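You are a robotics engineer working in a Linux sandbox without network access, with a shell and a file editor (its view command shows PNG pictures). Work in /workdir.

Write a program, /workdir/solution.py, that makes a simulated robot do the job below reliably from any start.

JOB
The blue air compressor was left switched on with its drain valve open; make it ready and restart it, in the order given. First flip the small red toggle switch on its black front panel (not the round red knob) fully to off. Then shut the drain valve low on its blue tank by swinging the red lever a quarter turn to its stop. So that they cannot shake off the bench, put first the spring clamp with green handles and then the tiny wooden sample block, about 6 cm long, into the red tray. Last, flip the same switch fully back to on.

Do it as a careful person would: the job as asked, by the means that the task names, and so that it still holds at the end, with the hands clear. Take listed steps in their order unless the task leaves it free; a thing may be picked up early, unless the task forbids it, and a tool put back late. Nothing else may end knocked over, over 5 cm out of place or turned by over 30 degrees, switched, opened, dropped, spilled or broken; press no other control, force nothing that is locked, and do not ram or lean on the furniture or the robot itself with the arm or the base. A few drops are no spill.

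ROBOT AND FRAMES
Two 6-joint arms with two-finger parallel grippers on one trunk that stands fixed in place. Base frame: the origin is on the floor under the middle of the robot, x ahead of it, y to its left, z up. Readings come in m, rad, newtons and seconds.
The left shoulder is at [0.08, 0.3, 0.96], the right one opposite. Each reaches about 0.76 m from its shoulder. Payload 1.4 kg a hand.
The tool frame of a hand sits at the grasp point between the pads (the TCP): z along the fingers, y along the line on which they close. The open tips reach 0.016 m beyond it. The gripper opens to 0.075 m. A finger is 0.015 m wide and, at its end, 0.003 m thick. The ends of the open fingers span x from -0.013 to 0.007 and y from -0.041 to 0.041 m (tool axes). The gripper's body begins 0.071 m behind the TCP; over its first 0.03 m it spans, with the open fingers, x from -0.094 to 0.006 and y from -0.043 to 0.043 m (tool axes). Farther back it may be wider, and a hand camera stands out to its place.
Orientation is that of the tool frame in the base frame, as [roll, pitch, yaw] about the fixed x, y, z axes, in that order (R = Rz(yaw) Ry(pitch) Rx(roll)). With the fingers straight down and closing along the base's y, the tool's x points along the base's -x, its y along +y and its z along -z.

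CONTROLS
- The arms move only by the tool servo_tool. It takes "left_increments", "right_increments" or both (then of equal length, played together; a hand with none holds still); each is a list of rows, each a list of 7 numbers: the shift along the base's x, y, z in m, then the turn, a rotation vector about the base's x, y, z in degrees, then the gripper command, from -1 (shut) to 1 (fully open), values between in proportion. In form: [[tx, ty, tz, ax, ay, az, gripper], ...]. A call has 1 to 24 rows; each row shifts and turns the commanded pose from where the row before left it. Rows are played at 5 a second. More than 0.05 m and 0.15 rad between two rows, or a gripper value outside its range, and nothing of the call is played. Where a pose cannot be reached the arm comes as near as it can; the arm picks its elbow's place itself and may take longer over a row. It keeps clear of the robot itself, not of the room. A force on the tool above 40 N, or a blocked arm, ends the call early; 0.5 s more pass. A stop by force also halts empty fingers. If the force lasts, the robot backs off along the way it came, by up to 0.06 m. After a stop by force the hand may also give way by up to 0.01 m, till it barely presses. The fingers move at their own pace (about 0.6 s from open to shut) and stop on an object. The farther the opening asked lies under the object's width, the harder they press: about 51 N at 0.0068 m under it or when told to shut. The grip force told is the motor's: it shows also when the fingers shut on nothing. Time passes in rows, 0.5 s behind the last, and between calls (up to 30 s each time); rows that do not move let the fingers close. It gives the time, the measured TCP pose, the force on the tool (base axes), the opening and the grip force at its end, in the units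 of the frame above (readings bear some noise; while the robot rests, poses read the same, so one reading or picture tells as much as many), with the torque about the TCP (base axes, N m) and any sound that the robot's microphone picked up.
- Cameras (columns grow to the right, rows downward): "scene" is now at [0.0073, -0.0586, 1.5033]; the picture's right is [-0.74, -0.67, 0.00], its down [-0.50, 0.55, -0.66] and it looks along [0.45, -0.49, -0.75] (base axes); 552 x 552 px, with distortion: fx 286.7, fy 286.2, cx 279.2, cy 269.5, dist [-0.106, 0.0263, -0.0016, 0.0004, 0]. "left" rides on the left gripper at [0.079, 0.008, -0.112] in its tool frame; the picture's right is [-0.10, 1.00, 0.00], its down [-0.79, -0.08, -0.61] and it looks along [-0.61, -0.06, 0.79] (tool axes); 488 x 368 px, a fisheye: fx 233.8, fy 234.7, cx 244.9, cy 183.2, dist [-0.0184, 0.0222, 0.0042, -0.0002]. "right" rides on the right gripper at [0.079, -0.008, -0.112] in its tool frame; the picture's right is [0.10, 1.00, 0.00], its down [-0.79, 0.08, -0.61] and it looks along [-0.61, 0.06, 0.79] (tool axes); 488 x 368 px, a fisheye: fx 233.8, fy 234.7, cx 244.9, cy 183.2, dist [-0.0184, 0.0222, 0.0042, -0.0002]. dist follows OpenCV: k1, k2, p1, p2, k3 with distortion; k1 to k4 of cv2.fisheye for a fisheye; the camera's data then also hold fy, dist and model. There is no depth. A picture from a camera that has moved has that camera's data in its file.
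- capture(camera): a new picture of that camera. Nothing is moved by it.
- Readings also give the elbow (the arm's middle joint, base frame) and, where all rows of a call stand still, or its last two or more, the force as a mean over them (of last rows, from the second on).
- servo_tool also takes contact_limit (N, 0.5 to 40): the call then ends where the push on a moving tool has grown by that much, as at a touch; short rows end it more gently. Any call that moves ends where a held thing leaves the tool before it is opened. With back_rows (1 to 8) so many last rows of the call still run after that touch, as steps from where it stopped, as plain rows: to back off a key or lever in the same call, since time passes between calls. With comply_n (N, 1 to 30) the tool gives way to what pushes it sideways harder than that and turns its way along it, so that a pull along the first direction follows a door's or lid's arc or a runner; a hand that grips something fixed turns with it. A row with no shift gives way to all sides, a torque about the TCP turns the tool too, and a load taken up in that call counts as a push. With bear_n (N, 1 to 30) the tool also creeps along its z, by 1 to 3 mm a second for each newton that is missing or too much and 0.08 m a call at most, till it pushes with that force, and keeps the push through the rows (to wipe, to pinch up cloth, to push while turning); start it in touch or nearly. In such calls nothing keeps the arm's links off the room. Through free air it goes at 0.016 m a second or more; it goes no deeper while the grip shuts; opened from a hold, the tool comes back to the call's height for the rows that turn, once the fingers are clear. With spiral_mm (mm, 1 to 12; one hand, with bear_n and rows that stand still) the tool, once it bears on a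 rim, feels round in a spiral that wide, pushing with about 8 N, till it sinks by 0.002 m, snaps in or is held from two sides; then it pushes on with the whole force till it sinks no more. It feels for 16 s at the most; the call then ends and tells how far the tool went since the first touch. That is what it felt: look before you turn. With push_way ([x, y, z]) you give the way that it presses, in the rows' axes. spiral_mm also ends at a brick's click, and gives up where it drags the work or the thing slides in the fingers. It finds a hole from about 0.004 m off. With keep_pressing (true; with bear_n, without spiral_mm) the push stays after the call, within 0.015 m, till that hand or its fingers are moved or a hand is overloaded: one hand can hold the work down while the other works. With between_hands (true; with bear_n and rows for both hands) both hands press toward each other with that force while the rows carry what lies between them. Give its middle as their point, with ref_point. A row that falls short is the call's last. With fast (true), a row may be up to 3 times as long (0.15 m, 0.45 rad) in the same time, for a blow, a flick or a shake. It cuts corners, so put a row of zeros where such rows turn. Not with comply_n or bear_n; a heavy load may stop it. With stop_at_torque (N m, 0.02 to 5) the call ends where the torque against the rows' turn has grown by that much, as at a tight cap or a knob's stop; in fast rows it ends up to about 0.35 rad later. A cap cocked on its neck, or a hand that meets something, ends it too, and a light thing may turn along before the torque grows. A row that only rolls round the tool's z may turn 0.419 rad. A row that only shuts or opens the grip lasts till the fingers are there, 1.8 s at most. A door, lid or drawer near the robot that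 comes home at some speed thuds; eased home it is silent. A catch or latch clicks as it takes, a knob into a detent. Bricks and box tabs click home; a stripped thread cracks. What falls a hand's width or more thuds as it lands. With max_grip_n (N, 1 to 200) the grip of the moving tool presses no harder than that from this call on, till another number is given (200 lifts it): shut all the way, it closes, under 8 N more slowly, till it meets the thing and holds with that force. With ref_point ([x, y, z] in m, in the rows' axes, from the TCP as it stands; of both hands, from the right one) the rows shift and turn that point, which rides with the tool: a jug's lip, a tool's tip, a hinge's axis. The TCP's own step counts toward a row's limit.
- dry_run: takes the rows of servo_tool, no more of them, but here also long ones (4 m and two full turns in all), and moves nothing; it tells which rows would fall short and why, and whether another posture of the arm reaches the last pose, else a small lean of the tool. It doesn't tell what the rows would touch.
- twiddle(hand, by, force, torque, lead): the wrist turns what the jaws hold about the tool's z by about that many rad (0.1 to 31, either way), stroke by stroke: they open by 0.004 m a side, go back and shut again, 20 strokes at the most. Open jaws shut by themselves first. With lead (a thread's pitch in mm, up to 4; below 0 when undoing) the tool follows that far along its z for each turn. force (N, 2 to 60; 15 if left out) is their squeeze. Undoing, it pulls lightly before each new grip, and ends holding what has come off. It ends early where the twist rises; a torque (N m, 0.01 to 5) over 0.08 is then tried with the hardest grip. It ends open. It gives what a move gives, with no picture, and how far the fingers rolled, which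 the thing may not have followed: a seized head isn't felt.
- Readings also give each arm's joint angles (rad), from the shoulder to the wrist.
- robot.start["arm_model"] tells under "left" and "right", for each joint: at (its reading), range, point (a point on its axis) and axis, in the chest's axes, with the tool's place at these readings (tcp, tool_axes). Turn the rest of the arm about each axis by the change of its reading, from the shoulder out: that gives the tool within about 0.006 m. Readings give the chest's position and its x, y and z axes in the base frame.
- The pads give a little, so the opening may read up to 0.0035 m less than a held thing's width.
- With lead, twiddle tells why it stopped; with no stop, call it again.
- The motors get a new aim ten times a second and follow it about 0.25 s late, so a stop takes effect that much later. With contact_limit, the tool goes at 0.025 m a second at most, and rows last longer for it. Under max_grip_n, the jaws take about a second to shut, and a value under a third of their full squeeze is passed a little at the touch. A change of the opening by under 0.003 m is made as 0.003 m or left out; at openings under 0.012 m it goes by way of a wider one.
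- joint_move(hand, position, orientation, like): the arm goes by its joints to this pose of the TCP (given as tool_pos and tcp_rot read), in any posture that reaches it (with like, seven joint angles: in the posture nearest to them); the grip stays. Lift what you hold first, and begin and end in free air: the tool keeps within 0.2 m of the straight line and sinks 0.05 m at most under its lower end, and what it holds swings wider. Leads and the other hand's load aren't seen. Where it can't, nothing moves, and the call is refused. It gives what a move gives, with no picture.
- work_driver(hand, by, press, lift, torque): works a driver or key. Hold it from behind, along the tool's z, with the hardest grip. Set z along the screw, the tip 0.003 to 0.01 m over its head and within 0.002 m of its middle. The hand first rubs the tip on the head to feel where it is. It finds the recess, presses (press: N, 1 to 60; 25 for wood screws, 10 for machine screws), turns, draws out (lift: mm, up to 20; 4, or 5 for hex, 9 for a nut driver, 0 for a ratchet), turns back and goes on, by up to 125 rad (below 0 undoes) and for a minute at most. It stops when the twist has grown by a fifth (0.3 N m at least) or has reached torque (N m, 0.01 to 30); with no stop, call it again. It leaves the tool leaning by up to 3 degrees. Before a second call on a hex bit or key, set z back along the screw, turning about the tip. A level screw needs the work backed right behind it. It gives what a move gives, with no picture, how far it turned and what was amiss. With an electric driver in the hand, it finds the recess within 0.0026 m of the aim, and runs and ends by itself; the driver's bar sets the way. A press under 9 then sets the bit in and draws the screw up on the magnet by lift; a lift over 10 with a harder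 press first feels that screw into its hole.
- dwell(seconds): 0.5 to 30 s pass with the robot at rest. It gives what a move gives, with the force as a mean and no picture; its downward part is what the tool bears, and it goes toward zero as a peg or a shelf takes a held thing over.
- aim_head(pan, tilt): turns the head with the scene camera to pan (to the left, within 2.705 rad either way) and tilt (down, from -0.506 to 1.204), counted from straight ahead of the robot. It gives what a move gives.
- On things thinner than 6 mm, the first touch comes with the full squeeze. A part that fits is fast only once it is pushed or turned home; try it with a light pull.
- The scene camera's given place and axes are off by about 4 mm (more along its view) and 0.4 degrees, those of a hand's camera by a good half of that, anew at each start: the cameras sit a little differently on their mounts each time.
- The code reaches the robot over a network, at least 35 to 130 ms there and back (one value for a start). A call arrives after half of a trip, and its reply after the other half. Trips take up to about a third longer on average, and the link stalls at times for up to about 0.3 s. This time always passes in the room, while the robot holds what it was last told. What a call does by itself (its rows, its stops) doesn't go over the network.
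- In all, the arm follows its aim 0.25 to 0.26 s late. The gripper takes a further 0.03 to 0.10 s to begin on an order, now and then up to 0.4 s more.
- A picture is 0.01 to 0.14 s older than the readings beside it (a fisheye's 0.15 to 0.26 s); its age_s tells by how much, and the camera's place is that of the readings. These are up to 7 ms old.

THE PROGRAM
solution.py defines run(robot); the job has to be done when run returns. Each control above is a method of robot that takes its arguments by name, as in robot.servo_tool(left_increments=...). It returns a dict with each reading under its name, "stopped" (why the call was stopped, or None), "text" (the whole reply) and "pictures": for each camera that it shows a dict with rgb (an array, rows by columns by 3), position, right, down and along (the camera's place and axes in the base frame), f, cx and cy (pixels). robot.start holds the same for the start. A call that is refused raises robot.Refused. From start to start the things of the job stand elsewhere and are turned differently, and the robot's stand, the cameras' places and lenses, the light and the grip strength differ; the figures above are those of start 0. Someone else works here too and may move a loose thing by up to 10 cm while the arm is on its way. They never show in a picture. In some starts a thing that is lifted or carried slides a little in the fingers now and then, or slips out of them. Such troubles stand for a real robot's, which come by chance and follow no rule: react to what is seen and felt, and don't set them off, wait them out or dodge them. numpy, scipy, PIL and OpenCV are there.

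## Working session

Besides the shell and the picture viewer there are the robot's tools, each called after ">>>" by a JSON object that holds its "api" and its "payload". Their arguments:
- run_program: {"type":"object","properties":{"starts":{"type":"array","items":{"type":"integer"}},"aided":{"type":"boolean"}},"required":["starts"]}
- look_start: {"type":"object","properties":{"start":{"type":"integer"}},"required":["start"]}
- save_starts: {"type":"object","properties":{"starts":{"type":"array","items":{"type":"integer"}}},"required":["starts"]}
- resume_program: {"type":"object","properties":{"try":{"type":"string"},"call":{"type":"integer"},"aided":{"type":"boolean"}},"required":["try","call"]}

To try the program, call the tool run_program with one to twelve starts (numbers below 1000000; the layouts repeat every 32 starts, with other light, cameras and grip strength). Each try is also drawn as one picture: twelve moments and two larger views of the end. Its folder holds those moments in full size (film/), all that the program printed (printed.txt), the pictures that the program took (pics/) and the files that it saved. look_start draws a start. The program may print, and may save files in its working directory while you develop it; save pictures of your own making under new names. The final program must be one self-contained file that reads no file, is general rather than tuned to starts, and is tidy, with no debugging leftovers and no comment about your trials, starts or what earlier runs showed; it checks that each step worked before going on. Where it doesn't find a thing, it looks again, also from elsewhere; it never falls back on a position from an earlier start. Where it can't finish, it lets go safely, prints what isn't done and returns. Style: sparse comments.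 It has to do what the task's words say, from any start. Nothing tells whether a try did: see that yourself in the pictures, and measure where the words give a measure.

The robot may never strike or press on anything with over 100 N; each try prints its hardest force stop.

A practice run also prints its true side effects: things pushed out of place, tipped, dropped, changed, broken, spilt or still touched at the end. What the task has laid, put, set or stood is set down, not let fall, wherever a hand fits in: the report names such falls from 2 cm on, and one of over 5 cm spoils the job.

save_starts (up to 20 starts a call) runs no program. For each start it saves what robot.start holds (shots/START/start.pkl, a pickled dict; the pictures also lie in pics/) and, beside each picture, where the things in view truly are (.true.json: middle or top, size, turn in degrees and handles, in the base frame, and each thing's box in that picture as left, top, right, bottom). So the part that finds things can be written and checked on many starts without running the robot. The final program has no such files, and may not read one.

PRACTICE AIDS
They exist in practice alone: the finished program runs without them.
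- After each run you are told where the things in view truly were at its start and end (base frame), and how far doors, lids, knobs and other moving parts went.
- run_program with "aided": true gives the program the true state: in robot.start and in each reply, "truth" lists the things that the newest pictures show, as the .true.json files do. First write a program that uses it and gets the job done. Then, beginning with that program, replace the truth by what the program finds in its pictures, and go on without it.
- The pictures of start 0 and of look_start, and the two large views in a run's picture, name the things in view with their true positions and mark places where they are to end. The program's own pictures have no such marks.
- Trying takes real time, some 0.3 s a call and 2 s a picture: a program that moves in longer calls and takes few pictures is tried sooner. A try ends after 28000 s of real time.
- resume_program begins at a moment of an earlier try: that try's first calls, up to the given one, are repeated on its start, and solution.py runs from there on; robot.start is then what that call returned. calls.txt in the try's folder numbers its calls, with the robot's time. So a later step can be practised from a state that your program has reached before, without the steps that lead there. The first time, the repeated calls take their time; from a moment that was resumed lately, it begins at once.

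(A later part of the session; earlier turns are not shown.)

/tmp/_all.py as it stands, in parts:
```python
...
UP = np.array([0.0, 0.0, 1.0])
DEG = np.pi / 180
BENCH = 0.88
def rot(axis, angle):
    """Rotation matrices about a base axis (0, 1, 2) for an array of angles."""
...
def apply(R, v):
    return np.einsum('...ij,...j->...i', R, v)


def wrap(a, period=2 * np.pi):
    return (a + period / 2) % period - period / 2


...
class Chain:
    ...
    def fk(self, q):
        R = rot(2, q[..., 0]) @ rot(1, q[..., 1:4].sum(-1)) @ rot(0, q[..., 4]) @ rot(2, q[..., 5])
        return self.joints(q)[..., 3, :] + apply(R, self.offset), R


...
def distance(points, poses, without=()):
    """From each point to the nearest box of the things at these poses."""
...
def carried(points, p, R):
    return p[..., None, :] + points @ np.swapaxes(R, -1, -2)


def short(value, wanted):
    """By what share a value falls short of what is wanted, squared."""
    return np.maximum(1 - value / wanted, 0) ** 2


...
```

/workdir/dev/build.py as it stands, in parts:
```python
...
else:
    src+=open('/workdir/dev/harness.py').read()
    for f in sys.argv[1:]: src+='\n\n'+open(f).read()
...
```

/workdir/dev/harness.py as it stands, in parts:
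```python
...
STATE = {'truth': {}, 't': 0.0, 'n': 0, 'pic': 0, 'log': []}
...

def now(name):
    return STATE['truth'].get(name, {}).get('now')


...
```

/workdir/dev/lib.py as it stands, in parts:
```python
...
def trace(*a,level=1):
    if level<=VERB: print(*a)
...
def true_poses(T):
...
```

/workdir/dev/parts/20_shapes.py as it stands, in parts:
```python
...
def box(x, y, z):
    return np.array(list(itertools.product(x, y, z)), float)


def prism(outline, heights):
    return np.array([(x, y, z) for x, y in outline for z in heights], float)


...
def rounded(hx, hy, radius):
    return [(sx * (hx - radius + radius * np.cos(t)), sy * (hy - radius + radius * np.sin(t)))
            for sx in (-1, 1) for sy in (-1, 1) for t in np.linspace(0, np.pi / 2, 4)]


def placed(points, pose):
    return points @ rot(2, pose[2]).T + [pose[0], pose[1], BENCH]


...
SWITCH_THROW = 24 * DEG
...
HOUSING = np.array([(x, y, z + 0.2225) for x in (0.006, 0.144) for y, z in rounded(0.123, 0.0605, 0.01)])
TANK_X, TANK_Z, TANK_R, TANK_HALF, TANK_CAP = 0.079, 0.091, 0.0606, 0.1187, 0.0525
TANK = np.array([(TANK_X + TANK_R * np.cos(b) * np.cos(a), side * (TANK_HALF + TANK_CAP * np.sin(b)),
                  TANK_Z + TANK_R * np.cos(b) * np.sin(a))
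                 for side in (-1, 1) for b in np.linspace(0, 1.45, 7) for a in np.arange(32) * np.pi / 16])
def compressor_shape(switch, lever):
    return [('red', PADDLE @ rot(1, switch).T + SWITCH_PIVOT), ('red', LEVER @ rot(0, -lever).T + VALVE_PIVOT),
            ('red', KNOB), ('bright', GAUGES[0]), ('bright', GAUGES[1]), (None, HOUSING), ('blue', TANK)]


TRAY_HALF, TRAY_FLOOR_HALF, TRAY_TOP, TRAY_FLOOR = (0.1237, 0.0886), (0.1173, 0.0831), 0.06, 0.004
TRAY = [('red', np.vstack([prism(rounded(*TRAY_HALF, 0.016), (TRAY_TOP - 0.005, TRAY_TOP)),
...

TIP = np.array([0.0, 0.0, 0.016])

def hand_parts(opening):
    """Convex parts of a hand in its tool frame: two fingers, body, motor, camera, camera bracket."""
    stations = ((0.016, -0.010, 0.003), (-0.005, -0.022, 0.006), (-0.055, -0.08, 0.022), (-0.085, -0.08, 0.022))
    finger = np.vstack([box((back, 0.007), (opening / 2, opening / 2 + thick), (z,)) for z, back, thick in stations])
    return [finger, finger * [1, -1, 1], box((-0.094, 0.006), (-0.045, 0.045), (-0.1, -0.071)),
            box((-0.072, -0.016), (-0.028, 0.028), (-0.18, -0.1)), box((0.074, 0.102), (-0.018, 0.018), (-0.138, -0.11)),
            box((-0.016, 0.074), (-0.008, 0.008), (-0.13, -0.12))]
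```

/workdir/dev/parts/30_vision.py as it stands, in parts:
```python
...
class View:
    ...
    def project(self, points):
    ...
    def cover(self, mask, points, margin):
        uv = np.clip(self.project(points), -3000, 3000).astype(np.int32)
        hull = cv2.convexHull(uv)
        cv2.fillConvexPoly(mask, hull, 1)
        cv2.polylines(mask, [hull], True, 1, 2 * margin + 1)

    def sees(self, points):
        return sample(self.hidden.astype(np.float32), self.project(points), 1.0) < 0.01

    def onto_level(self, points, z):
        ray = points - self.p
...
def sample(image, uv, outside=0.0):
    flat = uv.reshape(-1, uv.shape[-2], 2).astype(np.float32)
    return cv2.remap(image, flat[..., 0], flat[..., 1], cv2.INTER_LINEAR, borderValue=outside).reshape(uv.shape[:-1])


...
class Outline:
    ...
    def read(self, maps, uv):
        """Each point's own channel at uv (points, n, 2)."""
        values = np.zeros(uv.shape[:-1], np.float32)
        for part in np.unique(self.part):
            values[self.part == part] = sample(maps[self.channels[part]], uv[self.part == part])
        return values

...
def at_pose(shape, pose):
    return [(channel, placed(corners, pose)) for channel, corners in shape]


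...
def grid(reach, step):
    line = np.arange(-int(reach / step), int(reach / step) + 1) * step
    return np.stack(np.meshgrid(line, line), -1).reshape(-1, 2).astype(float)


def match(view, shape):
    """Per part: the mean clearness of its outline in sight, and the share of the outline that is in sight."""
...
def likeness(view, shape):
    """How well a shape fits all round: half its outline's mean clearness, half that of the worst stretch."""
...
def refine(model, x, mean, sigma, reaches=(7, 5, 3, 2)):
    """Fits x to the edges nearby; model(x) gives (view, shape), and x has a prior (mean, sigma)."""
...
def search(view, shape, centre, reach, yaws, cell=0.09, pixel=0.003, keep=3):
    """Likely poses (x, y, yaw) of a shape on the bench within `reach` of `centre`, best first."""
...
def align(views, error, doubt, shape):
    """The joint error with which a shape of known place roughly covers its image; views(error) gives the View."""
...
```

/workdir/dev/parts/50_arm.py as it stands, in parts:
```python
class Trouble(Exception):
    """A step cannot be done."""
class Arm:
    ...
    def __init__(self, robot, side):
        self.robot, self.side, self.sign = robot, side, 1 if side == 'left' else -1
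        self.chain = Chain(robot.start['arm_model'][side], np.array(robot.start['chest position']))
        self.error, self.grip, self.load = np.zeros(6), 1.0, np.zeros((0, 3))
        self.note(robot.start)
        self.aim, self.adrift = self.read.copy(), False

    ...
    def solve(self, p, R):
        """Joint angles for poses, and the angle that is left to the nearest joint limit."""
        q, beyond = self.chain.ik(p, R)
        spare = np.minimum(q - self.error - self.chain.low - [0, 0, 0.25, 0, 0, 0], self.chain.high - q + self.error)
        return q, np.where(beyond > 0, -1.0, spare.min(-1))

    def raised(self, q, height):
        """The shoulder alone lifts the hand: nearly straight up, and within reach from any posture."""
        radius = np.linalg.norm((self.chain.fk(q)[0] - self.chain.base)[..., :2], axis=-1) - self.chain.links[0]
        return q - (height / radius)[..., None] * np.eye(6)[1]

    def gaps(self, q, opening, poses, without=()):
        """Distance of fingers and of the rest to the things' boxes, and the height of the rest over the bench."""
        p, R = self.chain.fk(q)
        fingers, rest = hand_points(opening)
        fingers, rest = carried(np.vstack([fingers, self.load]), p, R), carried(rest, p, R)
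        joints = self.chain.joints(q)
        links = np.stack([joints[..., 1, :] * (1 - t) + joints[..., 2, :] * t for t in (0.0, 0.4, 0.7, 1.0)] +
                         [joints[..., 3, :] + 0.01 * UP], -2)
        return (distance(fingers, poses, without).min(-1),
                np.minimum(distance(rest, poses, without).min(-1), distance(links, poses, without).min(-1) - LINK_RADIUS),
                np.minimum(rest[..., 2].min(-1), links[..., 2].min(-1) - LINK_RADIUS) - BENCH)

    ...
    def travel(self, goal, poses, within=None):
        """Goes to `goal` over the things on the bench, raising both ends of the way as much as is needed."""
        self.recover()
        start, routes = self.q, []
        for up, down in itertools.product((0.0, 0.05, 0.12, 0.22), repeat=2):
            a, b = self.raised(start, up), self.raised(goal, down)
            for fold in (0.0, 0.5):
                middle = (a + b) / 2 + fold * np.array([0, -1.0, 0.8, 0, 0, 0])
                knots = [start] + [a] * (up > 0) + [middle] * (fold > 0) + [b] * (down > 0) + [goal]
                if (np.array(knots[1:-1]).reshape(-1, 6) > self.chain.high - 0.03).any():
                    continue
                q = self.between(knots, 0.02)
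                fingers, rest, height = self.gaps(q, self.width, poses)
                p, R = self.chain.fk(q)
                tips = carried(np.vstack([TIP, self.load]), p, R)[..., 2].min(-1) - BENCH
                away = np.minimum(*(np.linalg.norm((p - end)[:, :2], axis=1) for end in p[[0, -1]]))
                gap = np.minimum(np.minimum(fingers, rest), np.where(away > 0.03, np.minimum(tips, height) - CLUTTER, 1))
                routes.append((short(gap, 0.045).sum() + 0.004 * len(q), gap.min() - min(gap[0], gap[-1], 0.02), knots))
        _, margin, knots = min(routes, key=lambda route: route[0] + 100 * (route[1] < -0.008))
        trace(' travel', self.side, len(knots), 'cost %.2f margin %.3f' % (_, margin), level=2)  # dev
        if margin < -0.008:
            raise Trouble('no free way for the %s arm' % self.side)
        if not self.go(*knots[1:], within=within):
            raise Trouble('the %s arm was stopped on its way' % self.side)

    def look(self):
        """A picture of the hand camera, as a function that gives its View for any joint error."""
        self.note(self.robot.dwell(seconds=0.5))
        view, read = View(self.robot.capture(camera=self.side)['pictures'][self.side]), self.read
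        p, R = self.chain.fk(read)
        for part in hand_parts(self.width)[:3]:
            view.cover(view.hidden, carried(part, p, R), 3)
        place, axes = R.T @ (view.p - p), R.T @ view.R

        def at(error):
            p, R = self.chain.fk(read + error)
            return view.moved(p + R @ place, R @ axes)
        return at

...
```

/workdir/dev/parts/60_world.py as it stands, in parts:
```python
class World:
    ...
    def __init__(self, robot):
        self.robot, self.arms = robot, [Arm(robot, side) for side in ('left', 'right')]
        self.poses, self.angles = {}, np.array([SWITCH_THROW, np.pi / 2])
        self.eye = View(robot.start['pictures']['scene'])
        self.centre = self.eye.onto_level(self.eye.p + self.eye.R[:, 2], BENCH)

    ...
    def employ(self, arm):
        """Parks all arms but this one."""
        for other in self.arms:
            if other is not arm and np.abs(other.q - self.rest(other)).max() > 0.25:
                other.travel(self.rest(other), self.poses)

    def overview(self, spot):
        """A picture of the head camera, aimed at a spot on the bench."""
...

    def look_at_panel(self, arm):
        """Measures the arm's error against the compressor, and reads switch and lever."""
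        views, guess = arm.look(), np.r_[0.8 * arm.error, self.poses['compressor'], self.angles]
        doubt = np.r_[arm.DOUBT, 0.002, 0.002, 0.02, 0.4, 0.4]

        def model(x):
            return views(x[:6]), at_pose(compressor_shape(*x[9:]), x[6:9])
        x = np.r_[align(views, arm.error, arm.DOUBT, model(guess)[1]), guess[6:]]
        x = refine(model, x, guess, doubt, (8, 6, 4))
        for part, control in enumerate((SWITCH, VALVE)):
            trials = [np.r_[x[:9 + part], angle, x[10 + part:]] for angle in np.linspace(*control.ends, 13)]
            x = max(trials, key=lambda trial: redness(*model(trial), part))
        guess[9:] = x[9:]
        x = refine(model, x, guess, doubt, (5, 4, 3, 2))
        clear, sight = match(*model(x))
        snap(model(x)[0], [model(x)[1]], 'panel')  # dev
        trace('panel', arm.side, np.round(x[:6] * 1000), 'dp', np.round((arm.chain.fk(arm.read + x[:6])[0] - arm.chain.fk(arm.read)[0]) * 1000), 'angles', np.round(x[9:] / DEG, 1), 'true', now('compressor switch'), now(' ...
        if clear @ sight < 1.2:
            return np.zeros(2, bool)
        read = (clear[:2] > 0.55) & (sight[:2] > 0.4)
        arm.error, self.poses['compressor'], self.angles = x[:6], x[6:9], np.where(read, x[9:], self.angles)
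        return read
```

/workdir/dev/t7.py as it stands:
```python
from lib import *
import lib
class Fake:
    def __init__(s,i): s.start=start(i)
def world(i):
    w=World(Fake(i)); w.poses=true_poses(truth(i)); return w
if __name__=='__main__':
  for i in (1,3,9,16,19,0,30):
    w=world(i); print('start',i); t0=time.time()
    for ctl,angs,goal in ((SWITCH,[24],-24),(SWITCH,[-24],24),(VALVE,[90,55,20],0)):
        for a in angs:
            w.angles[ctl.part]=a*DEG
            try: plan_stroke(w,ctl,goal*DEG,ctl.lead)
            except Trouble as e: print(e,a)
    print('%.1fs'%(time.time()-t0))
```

```bash
cd /workdir && python - <<'E'
import re
# ---- shapes
s=open('dev/parts/20_shapes.py').read()
a=s.index("TRAY_HALF, TRAY_FLOOR_HALF"); b=s.index("TIP = np.array")
s=s[:a]+'''class Thing(NamedTuple):
    name: str
    shape: list
    known_by: int  # how many of its parts it is recognised by
    period: float  # the turn after which it looks the same
    pixel: float  # how finely it is searched for
    grips: tuple = ()  # (place along its x, heading of the jaws, width)


TRAY_HALF, TRAY_FLOOR_HALF, TRAY_TOP, TRAY_FLOOR = (0.1237, 0.0886), (0.1173, 0.0831), 0.06, 0.004
TRAY = Thing('tray', [('red', np.vstack([prism(rounded(*TRAY_HALF, 0.016), (TRAY_TOP - 0.005, TRAY_TOP)),
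                                         prism(rounded(*TRAY_FLOOR_HALF, 0.012), (0.0,))]))], 1, np.pi, 0.006)
TIMBER = Thing('timber', [('brown', box((-0.08, 0.08), (-0.019, 0.019), (0, 0.089)))], 1, np.pi, 0.005)

# The clamp's frame lies at its pivot, x toward the jaws. It is taken by the head, where a squeeze cannot open it.
HEAD = prism([(x, s * y) for x, y in ((-0.001, 0.019), (0.037, 0.022), (0.062, 0.008)) for s in (-1, 1)], (0.001, 0.019))
HANDLE = prism([(0, 0.010), (0, 0.020), (-0.086, 0.035), (-0.085, 0.043)], (0.002, 0.018))
CLAMP = Thing('clamp', [('dark', HEAD), ('green', HANDLE), ('green', HANDLE * [1, -1, 1])], 3, 2 * np.pi, 0.004,
              ((0.013, 0.0, 0.041),))


def block(length, width, height):
    top = box((-length / 2, length / 2), (-width / 2, width / 2), (height,))
    return Thing('block', [('pale', top), ('shade', np.vstack([top, top * [1, 1, 0]]))], 1, np.pi, 0.003,
                 ((0.0, 0.0, width), (0.0, np.pi / 2, length)))


# After a fall the block may lie on its edge or stand on its end.
FORMS = {'clamp': [CLAMP], 'block': [block(0.06, 0.03, 0.019), block(0.06, 0.019, 0.03), block(0.03, 0.019, 0.06)]}

'''+s[b:]
open('dev/parts/20_shapes.py','w').write(s)

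# ---- vision
s=open('dev/parts/30_vision.py').read()
s=s.replace('''    def sees(self, points):
        return sample(self.hidden.astype(np.float32), self.project(points), 1.0) < 0.01

''','''    def without(self, shapes):
        view = copy.copy(self)
        view.hidden = self.hidden.copy()
        for _, corners in itertools.chain(*shapes):
            view.cover(view.hidden, corners, 1)
        return view

''')
s+='''

def woody(view, corners):
    """Whether the face with these corners has the colour of light wood."""
    uv = view.project((corners + corners.mean(0)) / 2)
    r, g, b = (sample(view.rgb[..., k].astype(np.float32), uv).mean() for k in range(3))
    return r > 0.92 * max(g, b) and r + g + b > 0.7 * np.percentile(view.rgb.sum(2)[view.hidden == 0], 75)


def rating(view, thing, pose):
    face = at_pose(thing.shape[:thing.known_by], pose)
    return likeness(view, face) if thing.name != 'block' or woody(view, face[0][1]) else 0.0


def candidates(view, thing, centre, reach, cell):
    yaws = np.arange(0, thing.period, 10 * DEG)
    return search(view, thing.shape[:thing.known_by], centre, reach, yaws, cell, thing.pixel, 8 if reach > 0.2 else 4)


def fitted(view, shape, pose):
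    return refine(lambda x: (view, at_pose(shape, x)), pose, pose, (0.05, 0.05, 0.5), (4, 3, 2, 2))


def find_compressor(view, shape):
    """Its pose, looked for around the bluest spots of the picture, or None."""
    floor = grid(1.2, 0.02)
    blue = cv2.GaussianBlur(np.minimum(view.maps['blue'], 1) * (view.hidden == 0), (0, 0), 5)
    blue = sample(blue, view.project(np.c_[floor, np.full(len(floor), BENCH + TANK_Z)]))
    for _ in range(4):
        seed = floor[blue.argmax()]
        blue[np.linalg.norm(floor - seed, axis=1) < 0.2] = 0
        yaws = np.arctan2(seed[1], seed[0]) + np.arange(-56, 57, 8) * DEG
        poses = search(view, shape, seed * (1 - 0.08 / max(np.hypot(*seed), 0.1)), 0.13, yaws, 0.05, 0.005, 3)
        for pose in (fitted(view, shape, pose) for pose in poses):
            clear, sight = match(view, at_pose(shape, pose))
            if clear @ sight > 4:
                return pose
    return None
'''
open('dev/parts/30_vision.py','w').write(s)

# ---- arm
s=open('dev/parts/50_arm.py').read()
s=s.replace("np.zeros(6), 1.0, np.zeros((0, 3))","np.zeros(6), 1.0, []")
s=s.replace("np.vstack([fingers, self.load])","np.vstack([fingers, *self.load])").replace("np.vstack([TIP, self.load])","np.vstack([TIP, *self.load])")
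s=s.replace("for part in hand_parts(self.width)[:3]:\n            view.cover(view.hidden, carried(part, p, R), 3)","for part in hand_parts(self.width)[:3] + self.load:\n            view.cover(view.hidden, carried(part, p, R), 3)")
open('dev/parts/50_arm.py','w').write(s)

# ---- world
s=open('dev/parts/60_world.py').read()
s=s.replace("self.poses, self.angles = {}, np.array([SWITCH_THROW, np.pi / 2])","self.poses, self.forms, self.angles = {}, {}, np.array([SWITCH_THROW, np.pi / 2])")
s=s.replace("    def look_at_panel",'''    def survey(self):
        """Finds compressor and tray with the head camera, and the timber that stands in the way."""
        first = self.centre
        for turn in (0.0, 0.3, -0.3, 0.7, -0.7, 1.2, -1.2):
            self.centre = rot(2, turn)[:2, :2] @ first
            self.employ(None)
            pose = find_compressor(self.overview(self.centre), compressor_shape(*self.angles))
            if pose is None:
                continue
            self.poses['compressor'], self.centre = pose, placed(np.array([-0.26, -0.03, 0]), pose)[:2]
            self.employ(None)
            view = self.overview(rot(2, turn / 2)[:2, :2] @ self.centre)
            self.poses['compressor'] = fitted(view, compressor_shape(*self.angles), pose)
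            if self.spot(view, [TRAY], 0.5):
                self.spot(view, [TIMBER], 0.5)
                for forms in FORMS.values():
                    self.spot(view, forms, 0.55)
                return
        raise Trouble('compressor and tray were not found')

    def keep(self, thing, pose):
        self.forms[thing.name], self.poses[thing.name] = thing, pose

    def others(self, name):
        """The shapes of the things on the bench but this one."""
        shapes = {key: thing.shape for key, thing in self.forms.items() if key != name}
        shapes['compressor'] = [(None, HOUSING), (None, TANK)]
        return [at_pose(shape, self.poses[key]) for key, shape in shapes.items() if key in self.poses]

    def in_tray(self, pose):
        return (np.abs((pose[:2] - self.poses['tray'][:2]) @ rot(2, self.poses['tray'][2])[:2, :2]) < TRAY_FLOOR_HALF).all()

    def spot(self, view, forms, least, not_at=()):
        """Looks for a thing all over the work place in a picture of the head camera."""
        name, found = forms[0].name, [(0.0, 0.0, None, None)]
        self.poses.pop(name, None)
        areas = [(view.without(self.others(name) if name != 'tray' else []), self.centre, 0.36)]
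        if forms[0].grips:
            areas.append((view, self.poses['tray'][:2], 0.12))
        for rank, thing in enumerate(forms):
            for part, centre, reach in areas:
                for pose in candidates(part, thing, centre, reach, 0.12):
                    pose = fitted(part, thing.shape, pose)
                    if all(np.hypot(*(pose - p)[:2]) > 0.03 for p in not_at) and (part is not view or self.in_tray(pose)):
                        score = rating(part, thing, pose)
                        far = max(np.hypot(*(pose[:2] - self.centre)) - 0.2, 0)
                        found.append((score - far - 0.1 * (rank > 0) if score > least else 0.0, score, thing, pose))
            if max(entry[0] for entry in found) > 0.7:
                break
        merit, score, thing, pose = max(found, key=lambda entry: entry[0])
        trace('spot', name, np.round(sorted((f[0] for f in found), reverse=True)[:4], 2), versus(name, pose))  # dev
        if merit > 0:
            self.keep(thing, pose)
            snap(view, [at_pose(thing.shape, pose)], name)  # dev
        return merit > 0

    def look_down(self, arm, forms, near, reach=0.13):
        """Looks for a thing with the hand camera, and measures the arm's error by it and by the tray."""
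        views, error, name = arm.look(), arm.error, forms[0].name
        tray, anchored = at_pose(TRAY.shape, self.poses['tray']), False
        if name != 'tray' and match(views(error), tray)[1][0] > 0.35:
            trial = align(views, error, arm.DOUBT, tray)
            trial = refine(lambda x: (views(x), tray), trial, error, arm.DOUBT, (10, 6, 4, 3))
            anchored = match(views(trial), tray)[0][0] > 0.75
            error = trial if anchored else error
        best = (0.0,)
        for thing in forms:
            def model(x, shape=thing.shape):
                return views(x[:6]), at_pose(shape, x[6:])
            for pose in candidates(views(error), thing, near[:2], reach, 0.045):
                guess = np.r_[error, pose]
                x = refine(model, guess, guess, np.r_[arm.DOUBT / (1 + anchored), 0.05, 0.05, 0.5], (10, 7, 5, 3, 2))
                best = max(best, (rating(views(x[:6]), thing, x[6:]), thing, x, model), key=lambda entry: entry[0])
            if best[0] > 0.7:
                break
        if best[0] < 0.45:
            trace('look', name, 'NOT SEEN %.2f' % best[0]); snap(views(error), [tray], 'miss')  # dev
            return False
        score, thing, x, model = best
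        x[8] = near[2] + wrap(x[8] - near[2], thing.period)
        if not anchored and np.hypot(*(x[6:8] - near[:2])) < 0.03 and abs(x[8] - near[2]) < 0.15:
            x = refine(model, x, np.r_[error, near], np.r_[arm.DOUBT, 0.004, 0.004, 0.04], (5, 4, 3, 2))
        trace('look', name, arm.side, '%.2f' % score, 'anchored' * bool(anchored), np.round(x[:6] * 1000), 'dp', np.round((arm.chain.fk(arm.read + x[:6])[0] - arm.chain.fk(arm.read)[0]) * 1000), 'change', np.round((x[6:] - near) * [1000, 1000, 57]), versus(name, x[6:]))  # dev
        snap(model(x)[0], [model(x)[1], tray], name)  # dev
        arm.error = x[:6]
        self.keep(thing, x[6:])
        return True

    def look_at_panel''')
open('dev/parts/60_world.py','w').write(s)

for f in ('dev/harness.py','dev/lib.py'):
    s=open(f).read()
    if f.endswith('harness.py'):
        s=s.replace("def now(name):",'''def versus(name, pose):
    T = true_poses(STATE['truth'])
    if name not in T or pose is None: return np.round(pose, 3) if pose is not None else ''
    d = pose - T[name]
    return 'off %.0f %.0f %.0f' % (d[0] * 1000, d[1] * 1000, wrap(d[2], 2 * np.pi if name == 'clamp' else np.pi) / DEG)


def now(name):''')
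    else:
        s+='''
TRUE={}
def versus(name,pose):
    if name not in TRUE or pose is None: return ''
    d=pose-TRUE[name]; return 'off %.0f %.0f %.0f'%(d[0]*1000,d[1]*1000,wrap(d[2],2*np.pi if name=='clamp' else np.pi)/DEG)
def snap(*a): pass
def now(n): return None
'''
    open(f,'w').write(s)
E
cat > dev/parts/80_carry.py <<'E'


# Carrying. A hold is a hand pose in the frame of the thing held.

class Hold(NamedTuple):
    p: np.ndarray
    R: np.ndarray
    width: float
    opening: float

    def at(self, pose, floor=0.0):
        """The hand's poses for poses of the thing."""
        turn = rot(2, pose[..., 2])
        return apply(turn, self.p) + pose * [1, 1, 0] + (BENCH + floor) * UP, turn @ self.R


HOVER = 0.1
RELEASE = 0.014


def hold_for(thing, grip, flip, lean, tilt, margin):
    """Fingers leaning about the line on which they close, and tilted across it, their tips just off the bench."""
    x, heading, width = grip
    opening = min(width + margin, 0.074)
    R = rot(2, heading + flip) @ rot(1, lean) @ rot(0, tilt) @ np.diag([-1.0, 1.0, -1.0])
    p = [x, 0, 0] - R @ [-0.002, 0, 0.008]
    top = thing.shape[0][1][:, 2].max()
    p[2] = max(top - 0.03, 0.003) - (box((-0.01, 0.007), (-opening / 2, opening / 2), TIP[2:]) @ R[2]).min()
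    return Hold(p, R, width, opening)


def strain(arm, p, R, opening, poses):
    """How awkward it is to come down to these hand poses."""
    q, spare = arm.solve(p, R)
    cost, fine = np.full(len(q), np.inf), spare > 0.04
    if fine.any():
        column = arm.raised(q[fine, None], np.array([0, 0.025, 0.06, HOVER]))
        fingers, rest, height = np.min(arm.gaps(column, opening, poses), -1)
        cost[fine] = np.where((fingers > 0.001) & (rest > 0.005) & (height > 0.012), 0, np.inf)
        cost[fine] += 3 * short(fingers, 0.016) + 3 * short(rest, 0.03) + short(height, 0.04) + short(spare[fine], 0.25)
    return cost


def apart(world, name):
    return {key: pose for key, pose in world.poses.items() if key != name}


def berths(world, thing, in_tray):
    """Poses in which a thing can be laid down, in the tray or else on the bench before it, and their costs."""
    tray, yaws = world.poses['tray'], np.arange(0, 2 * np.pi, 15 * DEG)
    places = grid(0.1, 0.0125) @ rot(2, tray[2])[:2, :2].T + tray[:2] if in_tray else world.centre + grid(0.09, 0.03)
    poses = np.array([(*place, tray[2] + yaw) for place in places for yaw in yaws])
    corners = np.vstack([np.vstack([c, (c + c.mean(0)) / 2]) for _, c in thing.shape])
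    corners = np.unique(corners * [1, 1, 0], axis=0) + (BENCH + 0.01) * UP
    points = carried(corners, poses * [1, 1, 0], rot(2, poses[:, 2]))
    gap = distance(points, apart(world, thing.name)).min(1)
    within = (np.abs((points - [*tray[:2], 0]) @ rot(2, tray[2]))[..., :2] < TRAY_HALF).all(2)
    if not in_tray:
        keep = (gap > 0.02) & ~within.any(1)
        return poses[keep], (short(gap, 0.06) + 10 * np.linalg.norm(poses[:, :2] - tray[:2], axis=1))[keep]
    keep = within.all(1) & (gap > 0.004)
    poses, cost = poses[keep], 4 * short(gap[keep], 0.028)
    if thing.name == 'clamp':  # leave room for the block
        floor = np.c_[places, np.full(len(places), BENCH)][[world.in_tray(place) for place in places]]
        walls = distance(floor, {'tray': tray})
        cost += [2 * short(np.minimum(walls, distance(floor, {'clamp': pose})).max(), 0.06) for pose in poses]
    return poses, cost


def best_berth(world, arm, hold, poses, cost, name):
    """The cost and the pose of the berth that suits this hold best."""
    p, R = hold.at(poses, TRAY_FLOOR)
    spare = arm.solve(p, R)[1]
    order = np.argsort(cost + short(spare, 0.25))
    order = order[spare[order] > 0.04]
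    order = np.r_[order[:25], order[25::len(order) // 50 + 1]]
    if not len(order):
        return np.inf, None
    total = cost[order] + strain(arm, p[order], R[order], min(hold.width + RELEASE, 0.074), apart(world, name))
    return total.min(), poses[order[total.argmin()]]


def plan_carry(world, name):
    """The arm and the hold for a thing, and whether they get it into the tray or only nearer to it."""
    thing, pose, around = world.forms[name], world.poses[name], apart(world, name)
    floor = TRAY_FLOOR * world.in_tray(pose)
    picks = []
    for arm, grip, flip, lean in itertools.product(world.arms, thing.grips, (0, np.pi), np.arange(-50, 51, 10) * DEG):
        options = []
        for tilt, margin in itertools.product((0.0, -10 * DEG, 10 * DEG), (0.028, 0.016)):
            hold = hold_for(thing, grip, flip, lean, tilt, margin)
            p, R = hold.at(pose[None], floor)
            cost = strain(arm, p, R, hold.opening, around)[0] + 2 * abs(tilt) + 3 * short(hold.opening - hold.width, 0.028)
            options.append((cost + lean ** 2 + 0.1 * np.abs(arm.raised(arm.solve(p, R)[0], HOVER) - arm.q).max(), hold))
        cost, hold = min(options, key=lambda option: option[0])
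        if cost < np.inf:
            picks.append((cost, arm, hold, hold_for(thing, grip, flip, lean, 0.0, 0.016)))
    picks.sort(key=lambda pick: pick[0])
    best = (np.inf,)
    for direct in (True, False):
        poses, costs = berths(world, thing, direct)
        for cost, arm, hold, held in picks:
            if cost < best[0]:
                more, berth = best_berth(world, arm, held, poses, costs, name)
                if cost + more < best[0]:
                    best = cost + more, arm, hold, held, direct
                    note = 'carry %s %s direct %s pick %.2f place %.2f lean %.0f open %.3f berth %s' % (name, arm.side, direct, cost, more, np.degrees(np.arccos(-hold.R[2, 2])), hold.opening, np.round(berth - world.poses['tray'], 3))  # dev
        if best[0] < 4:
            break
    if best[0] == np.inf:
        raise Trouble('the %s is out of reach' % name)
    trace(note)  # dev
    return best[1:]
E
cat > dev/t10.py <<'E'
from lib import *
from t7 import world
import lib
def setup(i):
    w=world(i); w.centre=placed(np.array([-0.26,-0.03,0]),w.poses['compressor'])[:2]
    for a in w.arms: a.read=w.rest(a)
    w.poses.setdefault('timber',np.r_[placed(np.array([-0.213,0.23,0]),w.poses['compressor'])[:2],w.poses['compressor'][2]-0.175])
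    w.poses.setdefault('block',np.r_[placed(np.array([-0.33,-0.2,0]),w.poses['compressor'])[:2],0.3])
    w.forms={'clamp':CLAMP,'block':FORMS['block'][0],'tray':TRAY,'timber':TIMBER}
    return w
if __name__=='__main__':
  for i in eval(sys.argv[1]):
    w=setup(i); t0=time.time()
    for n in ('clamp','block'):
      for k in range(3):
        print(i,end=' ')
        try: arm,hold,held,direct=plan_carry(w,n)
        except Trouble as e: print(e); break
        w.poses[n]=best_berth(w,arm,held,*berths(w,w.forms[n],direct),n)[1]
        if direct: break
  print('%.1fs'%(time.time()-t0))
E
cd dev && python t10.py "range(32)"
```

```text
0 carry clamp right direct True pick 0.16 place 0.22 lean 0 open 0.069 berth [-0.018  0.     2.88 ]
0 carry block right direct True pick 0.96 place 1.08 lean 20 open 0.074 berth [-0.009 -0.062  6.021]
1 carry clamp left direct True pick 0.37 place 0.52 lean 30 open 0.069 berth [-0.012  0.025  0.262]
1 carry block left direct False pick 0.16 place 1.89 lean 0 open 0.058 berth [-0.163  0.095  3.142]
1 carry block left direct False pick 0.16 place 1.89 lean 0 open 0.058 berth [-0.163  0.095  3.142]
1 carry block left direct False pick 0.16 place 1.89 lean 0 open 0.058 berth [-0.163  0.095  3.142]
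2 carry clamp right direct True pick 0.99 place 0.66 lean 40 open 0.069 berth [-0.012  0.     3.142]
2 carry block right direct True pick 1.49 place 1.73 lean 31 open 0.074 berth [ 0.05  -0.038  0.   ]
3 carry clamp right direct True pick 0.77 place 0.45 lean 31 open 0.069 berth [-0.012 -0.013  2.88 ]
3 carry block right direct True pick 1.16 place 1.38 lean 30 open 0.074 berth [ 0.037 -0.05   2.88 ]
4 carry clamp right direct True pick 0.62 place 0.71 lean 40 open 0.069 berth [-0.012  0.     3.142]
4 carry block right direct True pick 1.22 place 2.33 lean 30 open 0.074 berth [ 0.037 -0.038  3.142]
5 carry clamp left direct True pick 0.57 place 2.64 lean 30 open 0.069 berth [-0.012 -0.012  3.142]
5 carry block left direct False pick 1.00 place 1.89 lean 41 open 0.058 berth [-0.163  0.095  0.   ]
5 carry block left direct False pick 0.16 place 1.89 lean 0 open 0.058 berth [-0.163  0.095  0.   ]
5 carry block left direct False pick 0.16 place 1.89 lean 0 open 0.058 berth [-0.163  0.095  0.   ]
6 carry clamp left direct True pick 0.37 place 2.20 lean 30 open 0.069 berth [-0.025  0.013  3.142]
6 carry block right direct True pick 2.28 place 0.52 lean 31 open 0.074 berth [ 0.037 -0.025  0.   ]
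7 carry clamp left direct True pick 0.39 place 1.51 lean 30 open 0.069 berth [-0.018  0.     3.142]
7 carry block left direct True pick 1.43 place 1.47 lean 40 open 0.074 berth [ 0.053 -0.053  4.974]
8 carry clamp left direct False pick 0.22 place 2.13 lean 20 open 0.069 berth [-0.073  0.185  4.712]
8 carry clamp right direct True pick 0.91 place 1.34 lean 30 open 0.069 berth [-0.012  0.     0.   ]
8 carry block right direct True pick 1.15 place 1.78 lean 30 open 0.074 berth [0.037 0.05  3.403]
9 carry clamp right direct True pick 0.26 place 0.24 lean 20 open 0.069 berth [-0.012 -0.013  2.88 ]
9 carry block right direct True pick 1.17 place 1.38 lean 30 open 0.074 berth [ 0.037 -0.05   2.88 ]
10 carry clamp right direct True pick 0.17 place 0.25 lean 10 open 0.069 berth [0.    0.018 0.262]
10 carry block right direct True pick 0.76 place 2.64 lean 31 open 0.058 berth [0.071 0.018 2.88 ]
11 carry clamp left direct True pick 0.60 place 2.64 lean 30 open 0.069 berth [-0.012 -0.012  3.142]
11 carry block left direct False pick 0.27 place 1.89 lean 20 open 0.058 berth [-0.163  0.095  0.   ]
11 carry block left direct False pick 0.16 place 1.89 lean 0 open 0.058 berth [-0.163  0.095  0.   ]
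11 carry block left direct False pick 0.16 place 1.89 lean 0 open 0.058 berth [-0.163  0.095  0.   ]
12 carry clamp left direct True pick 0.19 place 0.31 lean 20 open 0.069 berth [-0.027  0.009  0.262]
12 carry block left direct True pick 0.44 place 1.85 lean 30 open 0.058 berth [-0.018  0.071  3.403]
13 carry clamp right direct True pick 0.42 place 1.37 lean 30 open 0.069 berth [-0.012  0.     0.   ]
13 carry block right direct True pick 1.82 place 1.55 lean 41 open 0.074 berth [-0.012  0.088  1.571]
14 carry clamp right direct True pick 1.29 place 2.37 lean 41 open 0.069 berth [-0.012 -0.013  0.   ]
14 carry block right direct True pick 1.53 place 1.11 lean 31 open 0.074 berth [0.037 0.05  3.403]
15 carry clamp right direct True pick 0.63 place 0.66 lean 40 open 0.069 berth [-0.012  0.     3.142]
15 carry block right direct True pick 1.14 place 1.72 lean 30 open 0.074 berth [ 0.05  -0.038  3.142]
16 carry clamp right direct True pick 0.24 place 0.22 lean 20 open 0.069 berth [ 0.013 -0.013  6.021]
16 carry block right direct True pick 0.99 place 1.08 lean 20 open 0.074 berth [0.05  0.038 2.88 ]
17 carry clamp left direct True pick 0.18 place 0.23 lean 10 open 0.069 berth [-0.018  0.     0.262]
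17 carry block left direct True pick 0.46 place 1.25 lean 30 open 0.058 berth [-0.018  0.071  0.262]
18 carry clamp right direct True pick 0.62 place 2.37 lean 40 open 0.069 berth [ 0.012 -0.012  0.   ]
18 carry block right direct True pick 1.10 place 0.78 lean 10 open 0.074 berth [-0.05   0.013  0.   ]
19 carry clamp right direct True pick 0.88 place 2.37 lean 40 open 0.069 berth [-0.013 -0.013  0.   ]
19 carry block right direct True pick 1.12 place 0.80 lean 30 open 0.074 berth [0.012 0.075 4.451]
20 carry clamp right direct True pick 0.62 place 1.19 lean 40 open 0.069 berth [-0.012 -0.012  2.88 ]
20 carry block left direct False pick 0.18 place 1.89 lean 0 open 0.058 berth [-0.163  0.095  3.142]
20 carry block left direct False pick 0.16 place 1.89 lean 0 open 0.058 berth [-0.163  0.095  3.142]
20 carry block left direct False pick 0.16 place 1.89 lean 0 open 0.058 berth [-0.163  0.095  3.142]
21 carry clamp left direct True pick 0.58 place 1.18 lean 40 open 0.069 berth [-0.013  0.013  0.262]
21 carry block right direct True pick 1.35 place 1.08 lean 22 open 0.074 berth [0.037 0.05  0.262]
22 carry clamp left direct False pick 0.21 place 2.21 lean 10 open 0.069 berth [-0.043  0.215  1.833]
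22 carry clamp right direct True pick 0.62 place 0.66 lean 40 open 0.069 berth [-0.012  0.     3.142]
22 carry block right direct True pick 1.50 place 1.72 lean 31 open 0.074 berth [ 0.05  -0.038  3.142]
23 carry clamp right direct True pick 0.75 place 0.45 lean 31 open 0.069 berth [-0.012 -0.013  2.88 ]
23 carry block right direct True pick 1.17 place 1.38 lean 30 open 0.074 berth [ 0.037 -0.05   2.88 ]
24 carry clamp right direct True pick 0.41 place 1.37 lean 30 open 0.069 berth [-0.012  0.     0.   ]
24 carry block right direct True pick 1.90 place 1.51 lean 20 open 0.074 berth [-0.012  0.088  1.571]
25 carry clamp left direct False pick 0.24 place 2.13 lean 20 open 0.069 berth [-0.043  0.185  4.712]
25 carry clamp left direct False pick 0.59 place 2.13 lean 22 open 0.069 berth [-0.043  0.185  4.712]
25 carry clamp left direct False pick 0.59 place 2.13 lean 22 open 0.069 berth [-0.043  0.185  4.712]
25 carry block right direct True pick 0.25 place 0.00 lean 20 open 0.058 berth [ 0.    -0.05   5.236]
26 carry clamp left direct True pick 0.57 place 2.72 lean 40 open 0.069 berth [0.012 0.05  4.712]
26 carry block left direct True pick 1.38 place 0.01 lean 41 open 0.058 berth [ 0.    -0.038  4.712]
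27 carry clamp left direct False pick 0.56 place 2.27 lean 30 open 0.069 berth [-0.103  0.185  5.236]
27 carry clamp right direct True pick 0.60 place 0.90 lean 22 open 0.069 berth [-0.012  0.     0.   ]
27 carry block right direct False pick 0.31 place 1.89 lean 20 open 0.058 berth [-0.163  0.095  3.142]
27 carry block right direct True pick 1.15 place 1.72 lean 30 open 0.074 berth [0.05  0.038 3.142]
28 carry clamp left direct False pick 0.25 place 2.13 lean 20 open 0.069 berth [-0.043  0.185  4.712]
28 carry clamp left direct False pick 0.59 place 2.13 lean 22 open 0.069 berth [-0.043  0.185  4.712]
28 carry clamp left direct False pick 0.59 place 2.13 lean 22 open 0.069 berth [-0.043  0.185  4.712]
28 carry block right direct True pick 0.27 place 0.00 lean 20 open 0.058 berth [ 0.    -0.05   5.236]
29 carry clamp left direct True pick 0.81 place 2.64 lean 31 open 0.069 berth [-0.012 -0.012  3.142]
29 carry block left direct False pick 0.16 place 1.89 lean 0 open 0.058 berth [-0.163  0.095  0.   ]
29 carry block left direct False pick 0.16 place 1.89 lean 0 open 0.058 berth [-0.163  0.095  0.   ]
29 carry block left direct False pick 0.16 place 1.89 lean 0 open 0.058 berth [-0.163  0.095  0.   ]
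30 carry clamp left direct False pick 0.27 place 2.07 lean 20 open 0.069 berth [-0.03   0.202  4.451]
30 carry clamp right direct True pick 0.96 place 2.57 lean 41 open 0.069 berth [-0.011 -0.014  0.   ]
30 carry block right direct True pick 1.13 place 1.11 lean 30 open 0.074 berth [0.03  0.055 0.262]
31 carry clamp left direct False pick 0.39 place 2.10 lean 30 open 0.069 berth [-0.013  0.185  4.451]
31 carry clamp left direct False pick 0.74 place 2.10 lean 31 open 0.069 berth [-0.013  0.185  4.451]
31 carry clamp left direct False pick 0.74 place 2.10 lean 31 open 0.069 berth [-0.013  0.185  4.451]
31 carry block right direct True pick 1.42 place 0.01 lean 40 open 0.074 berth [ 0.    -0.038  3.142]
1.1s
```

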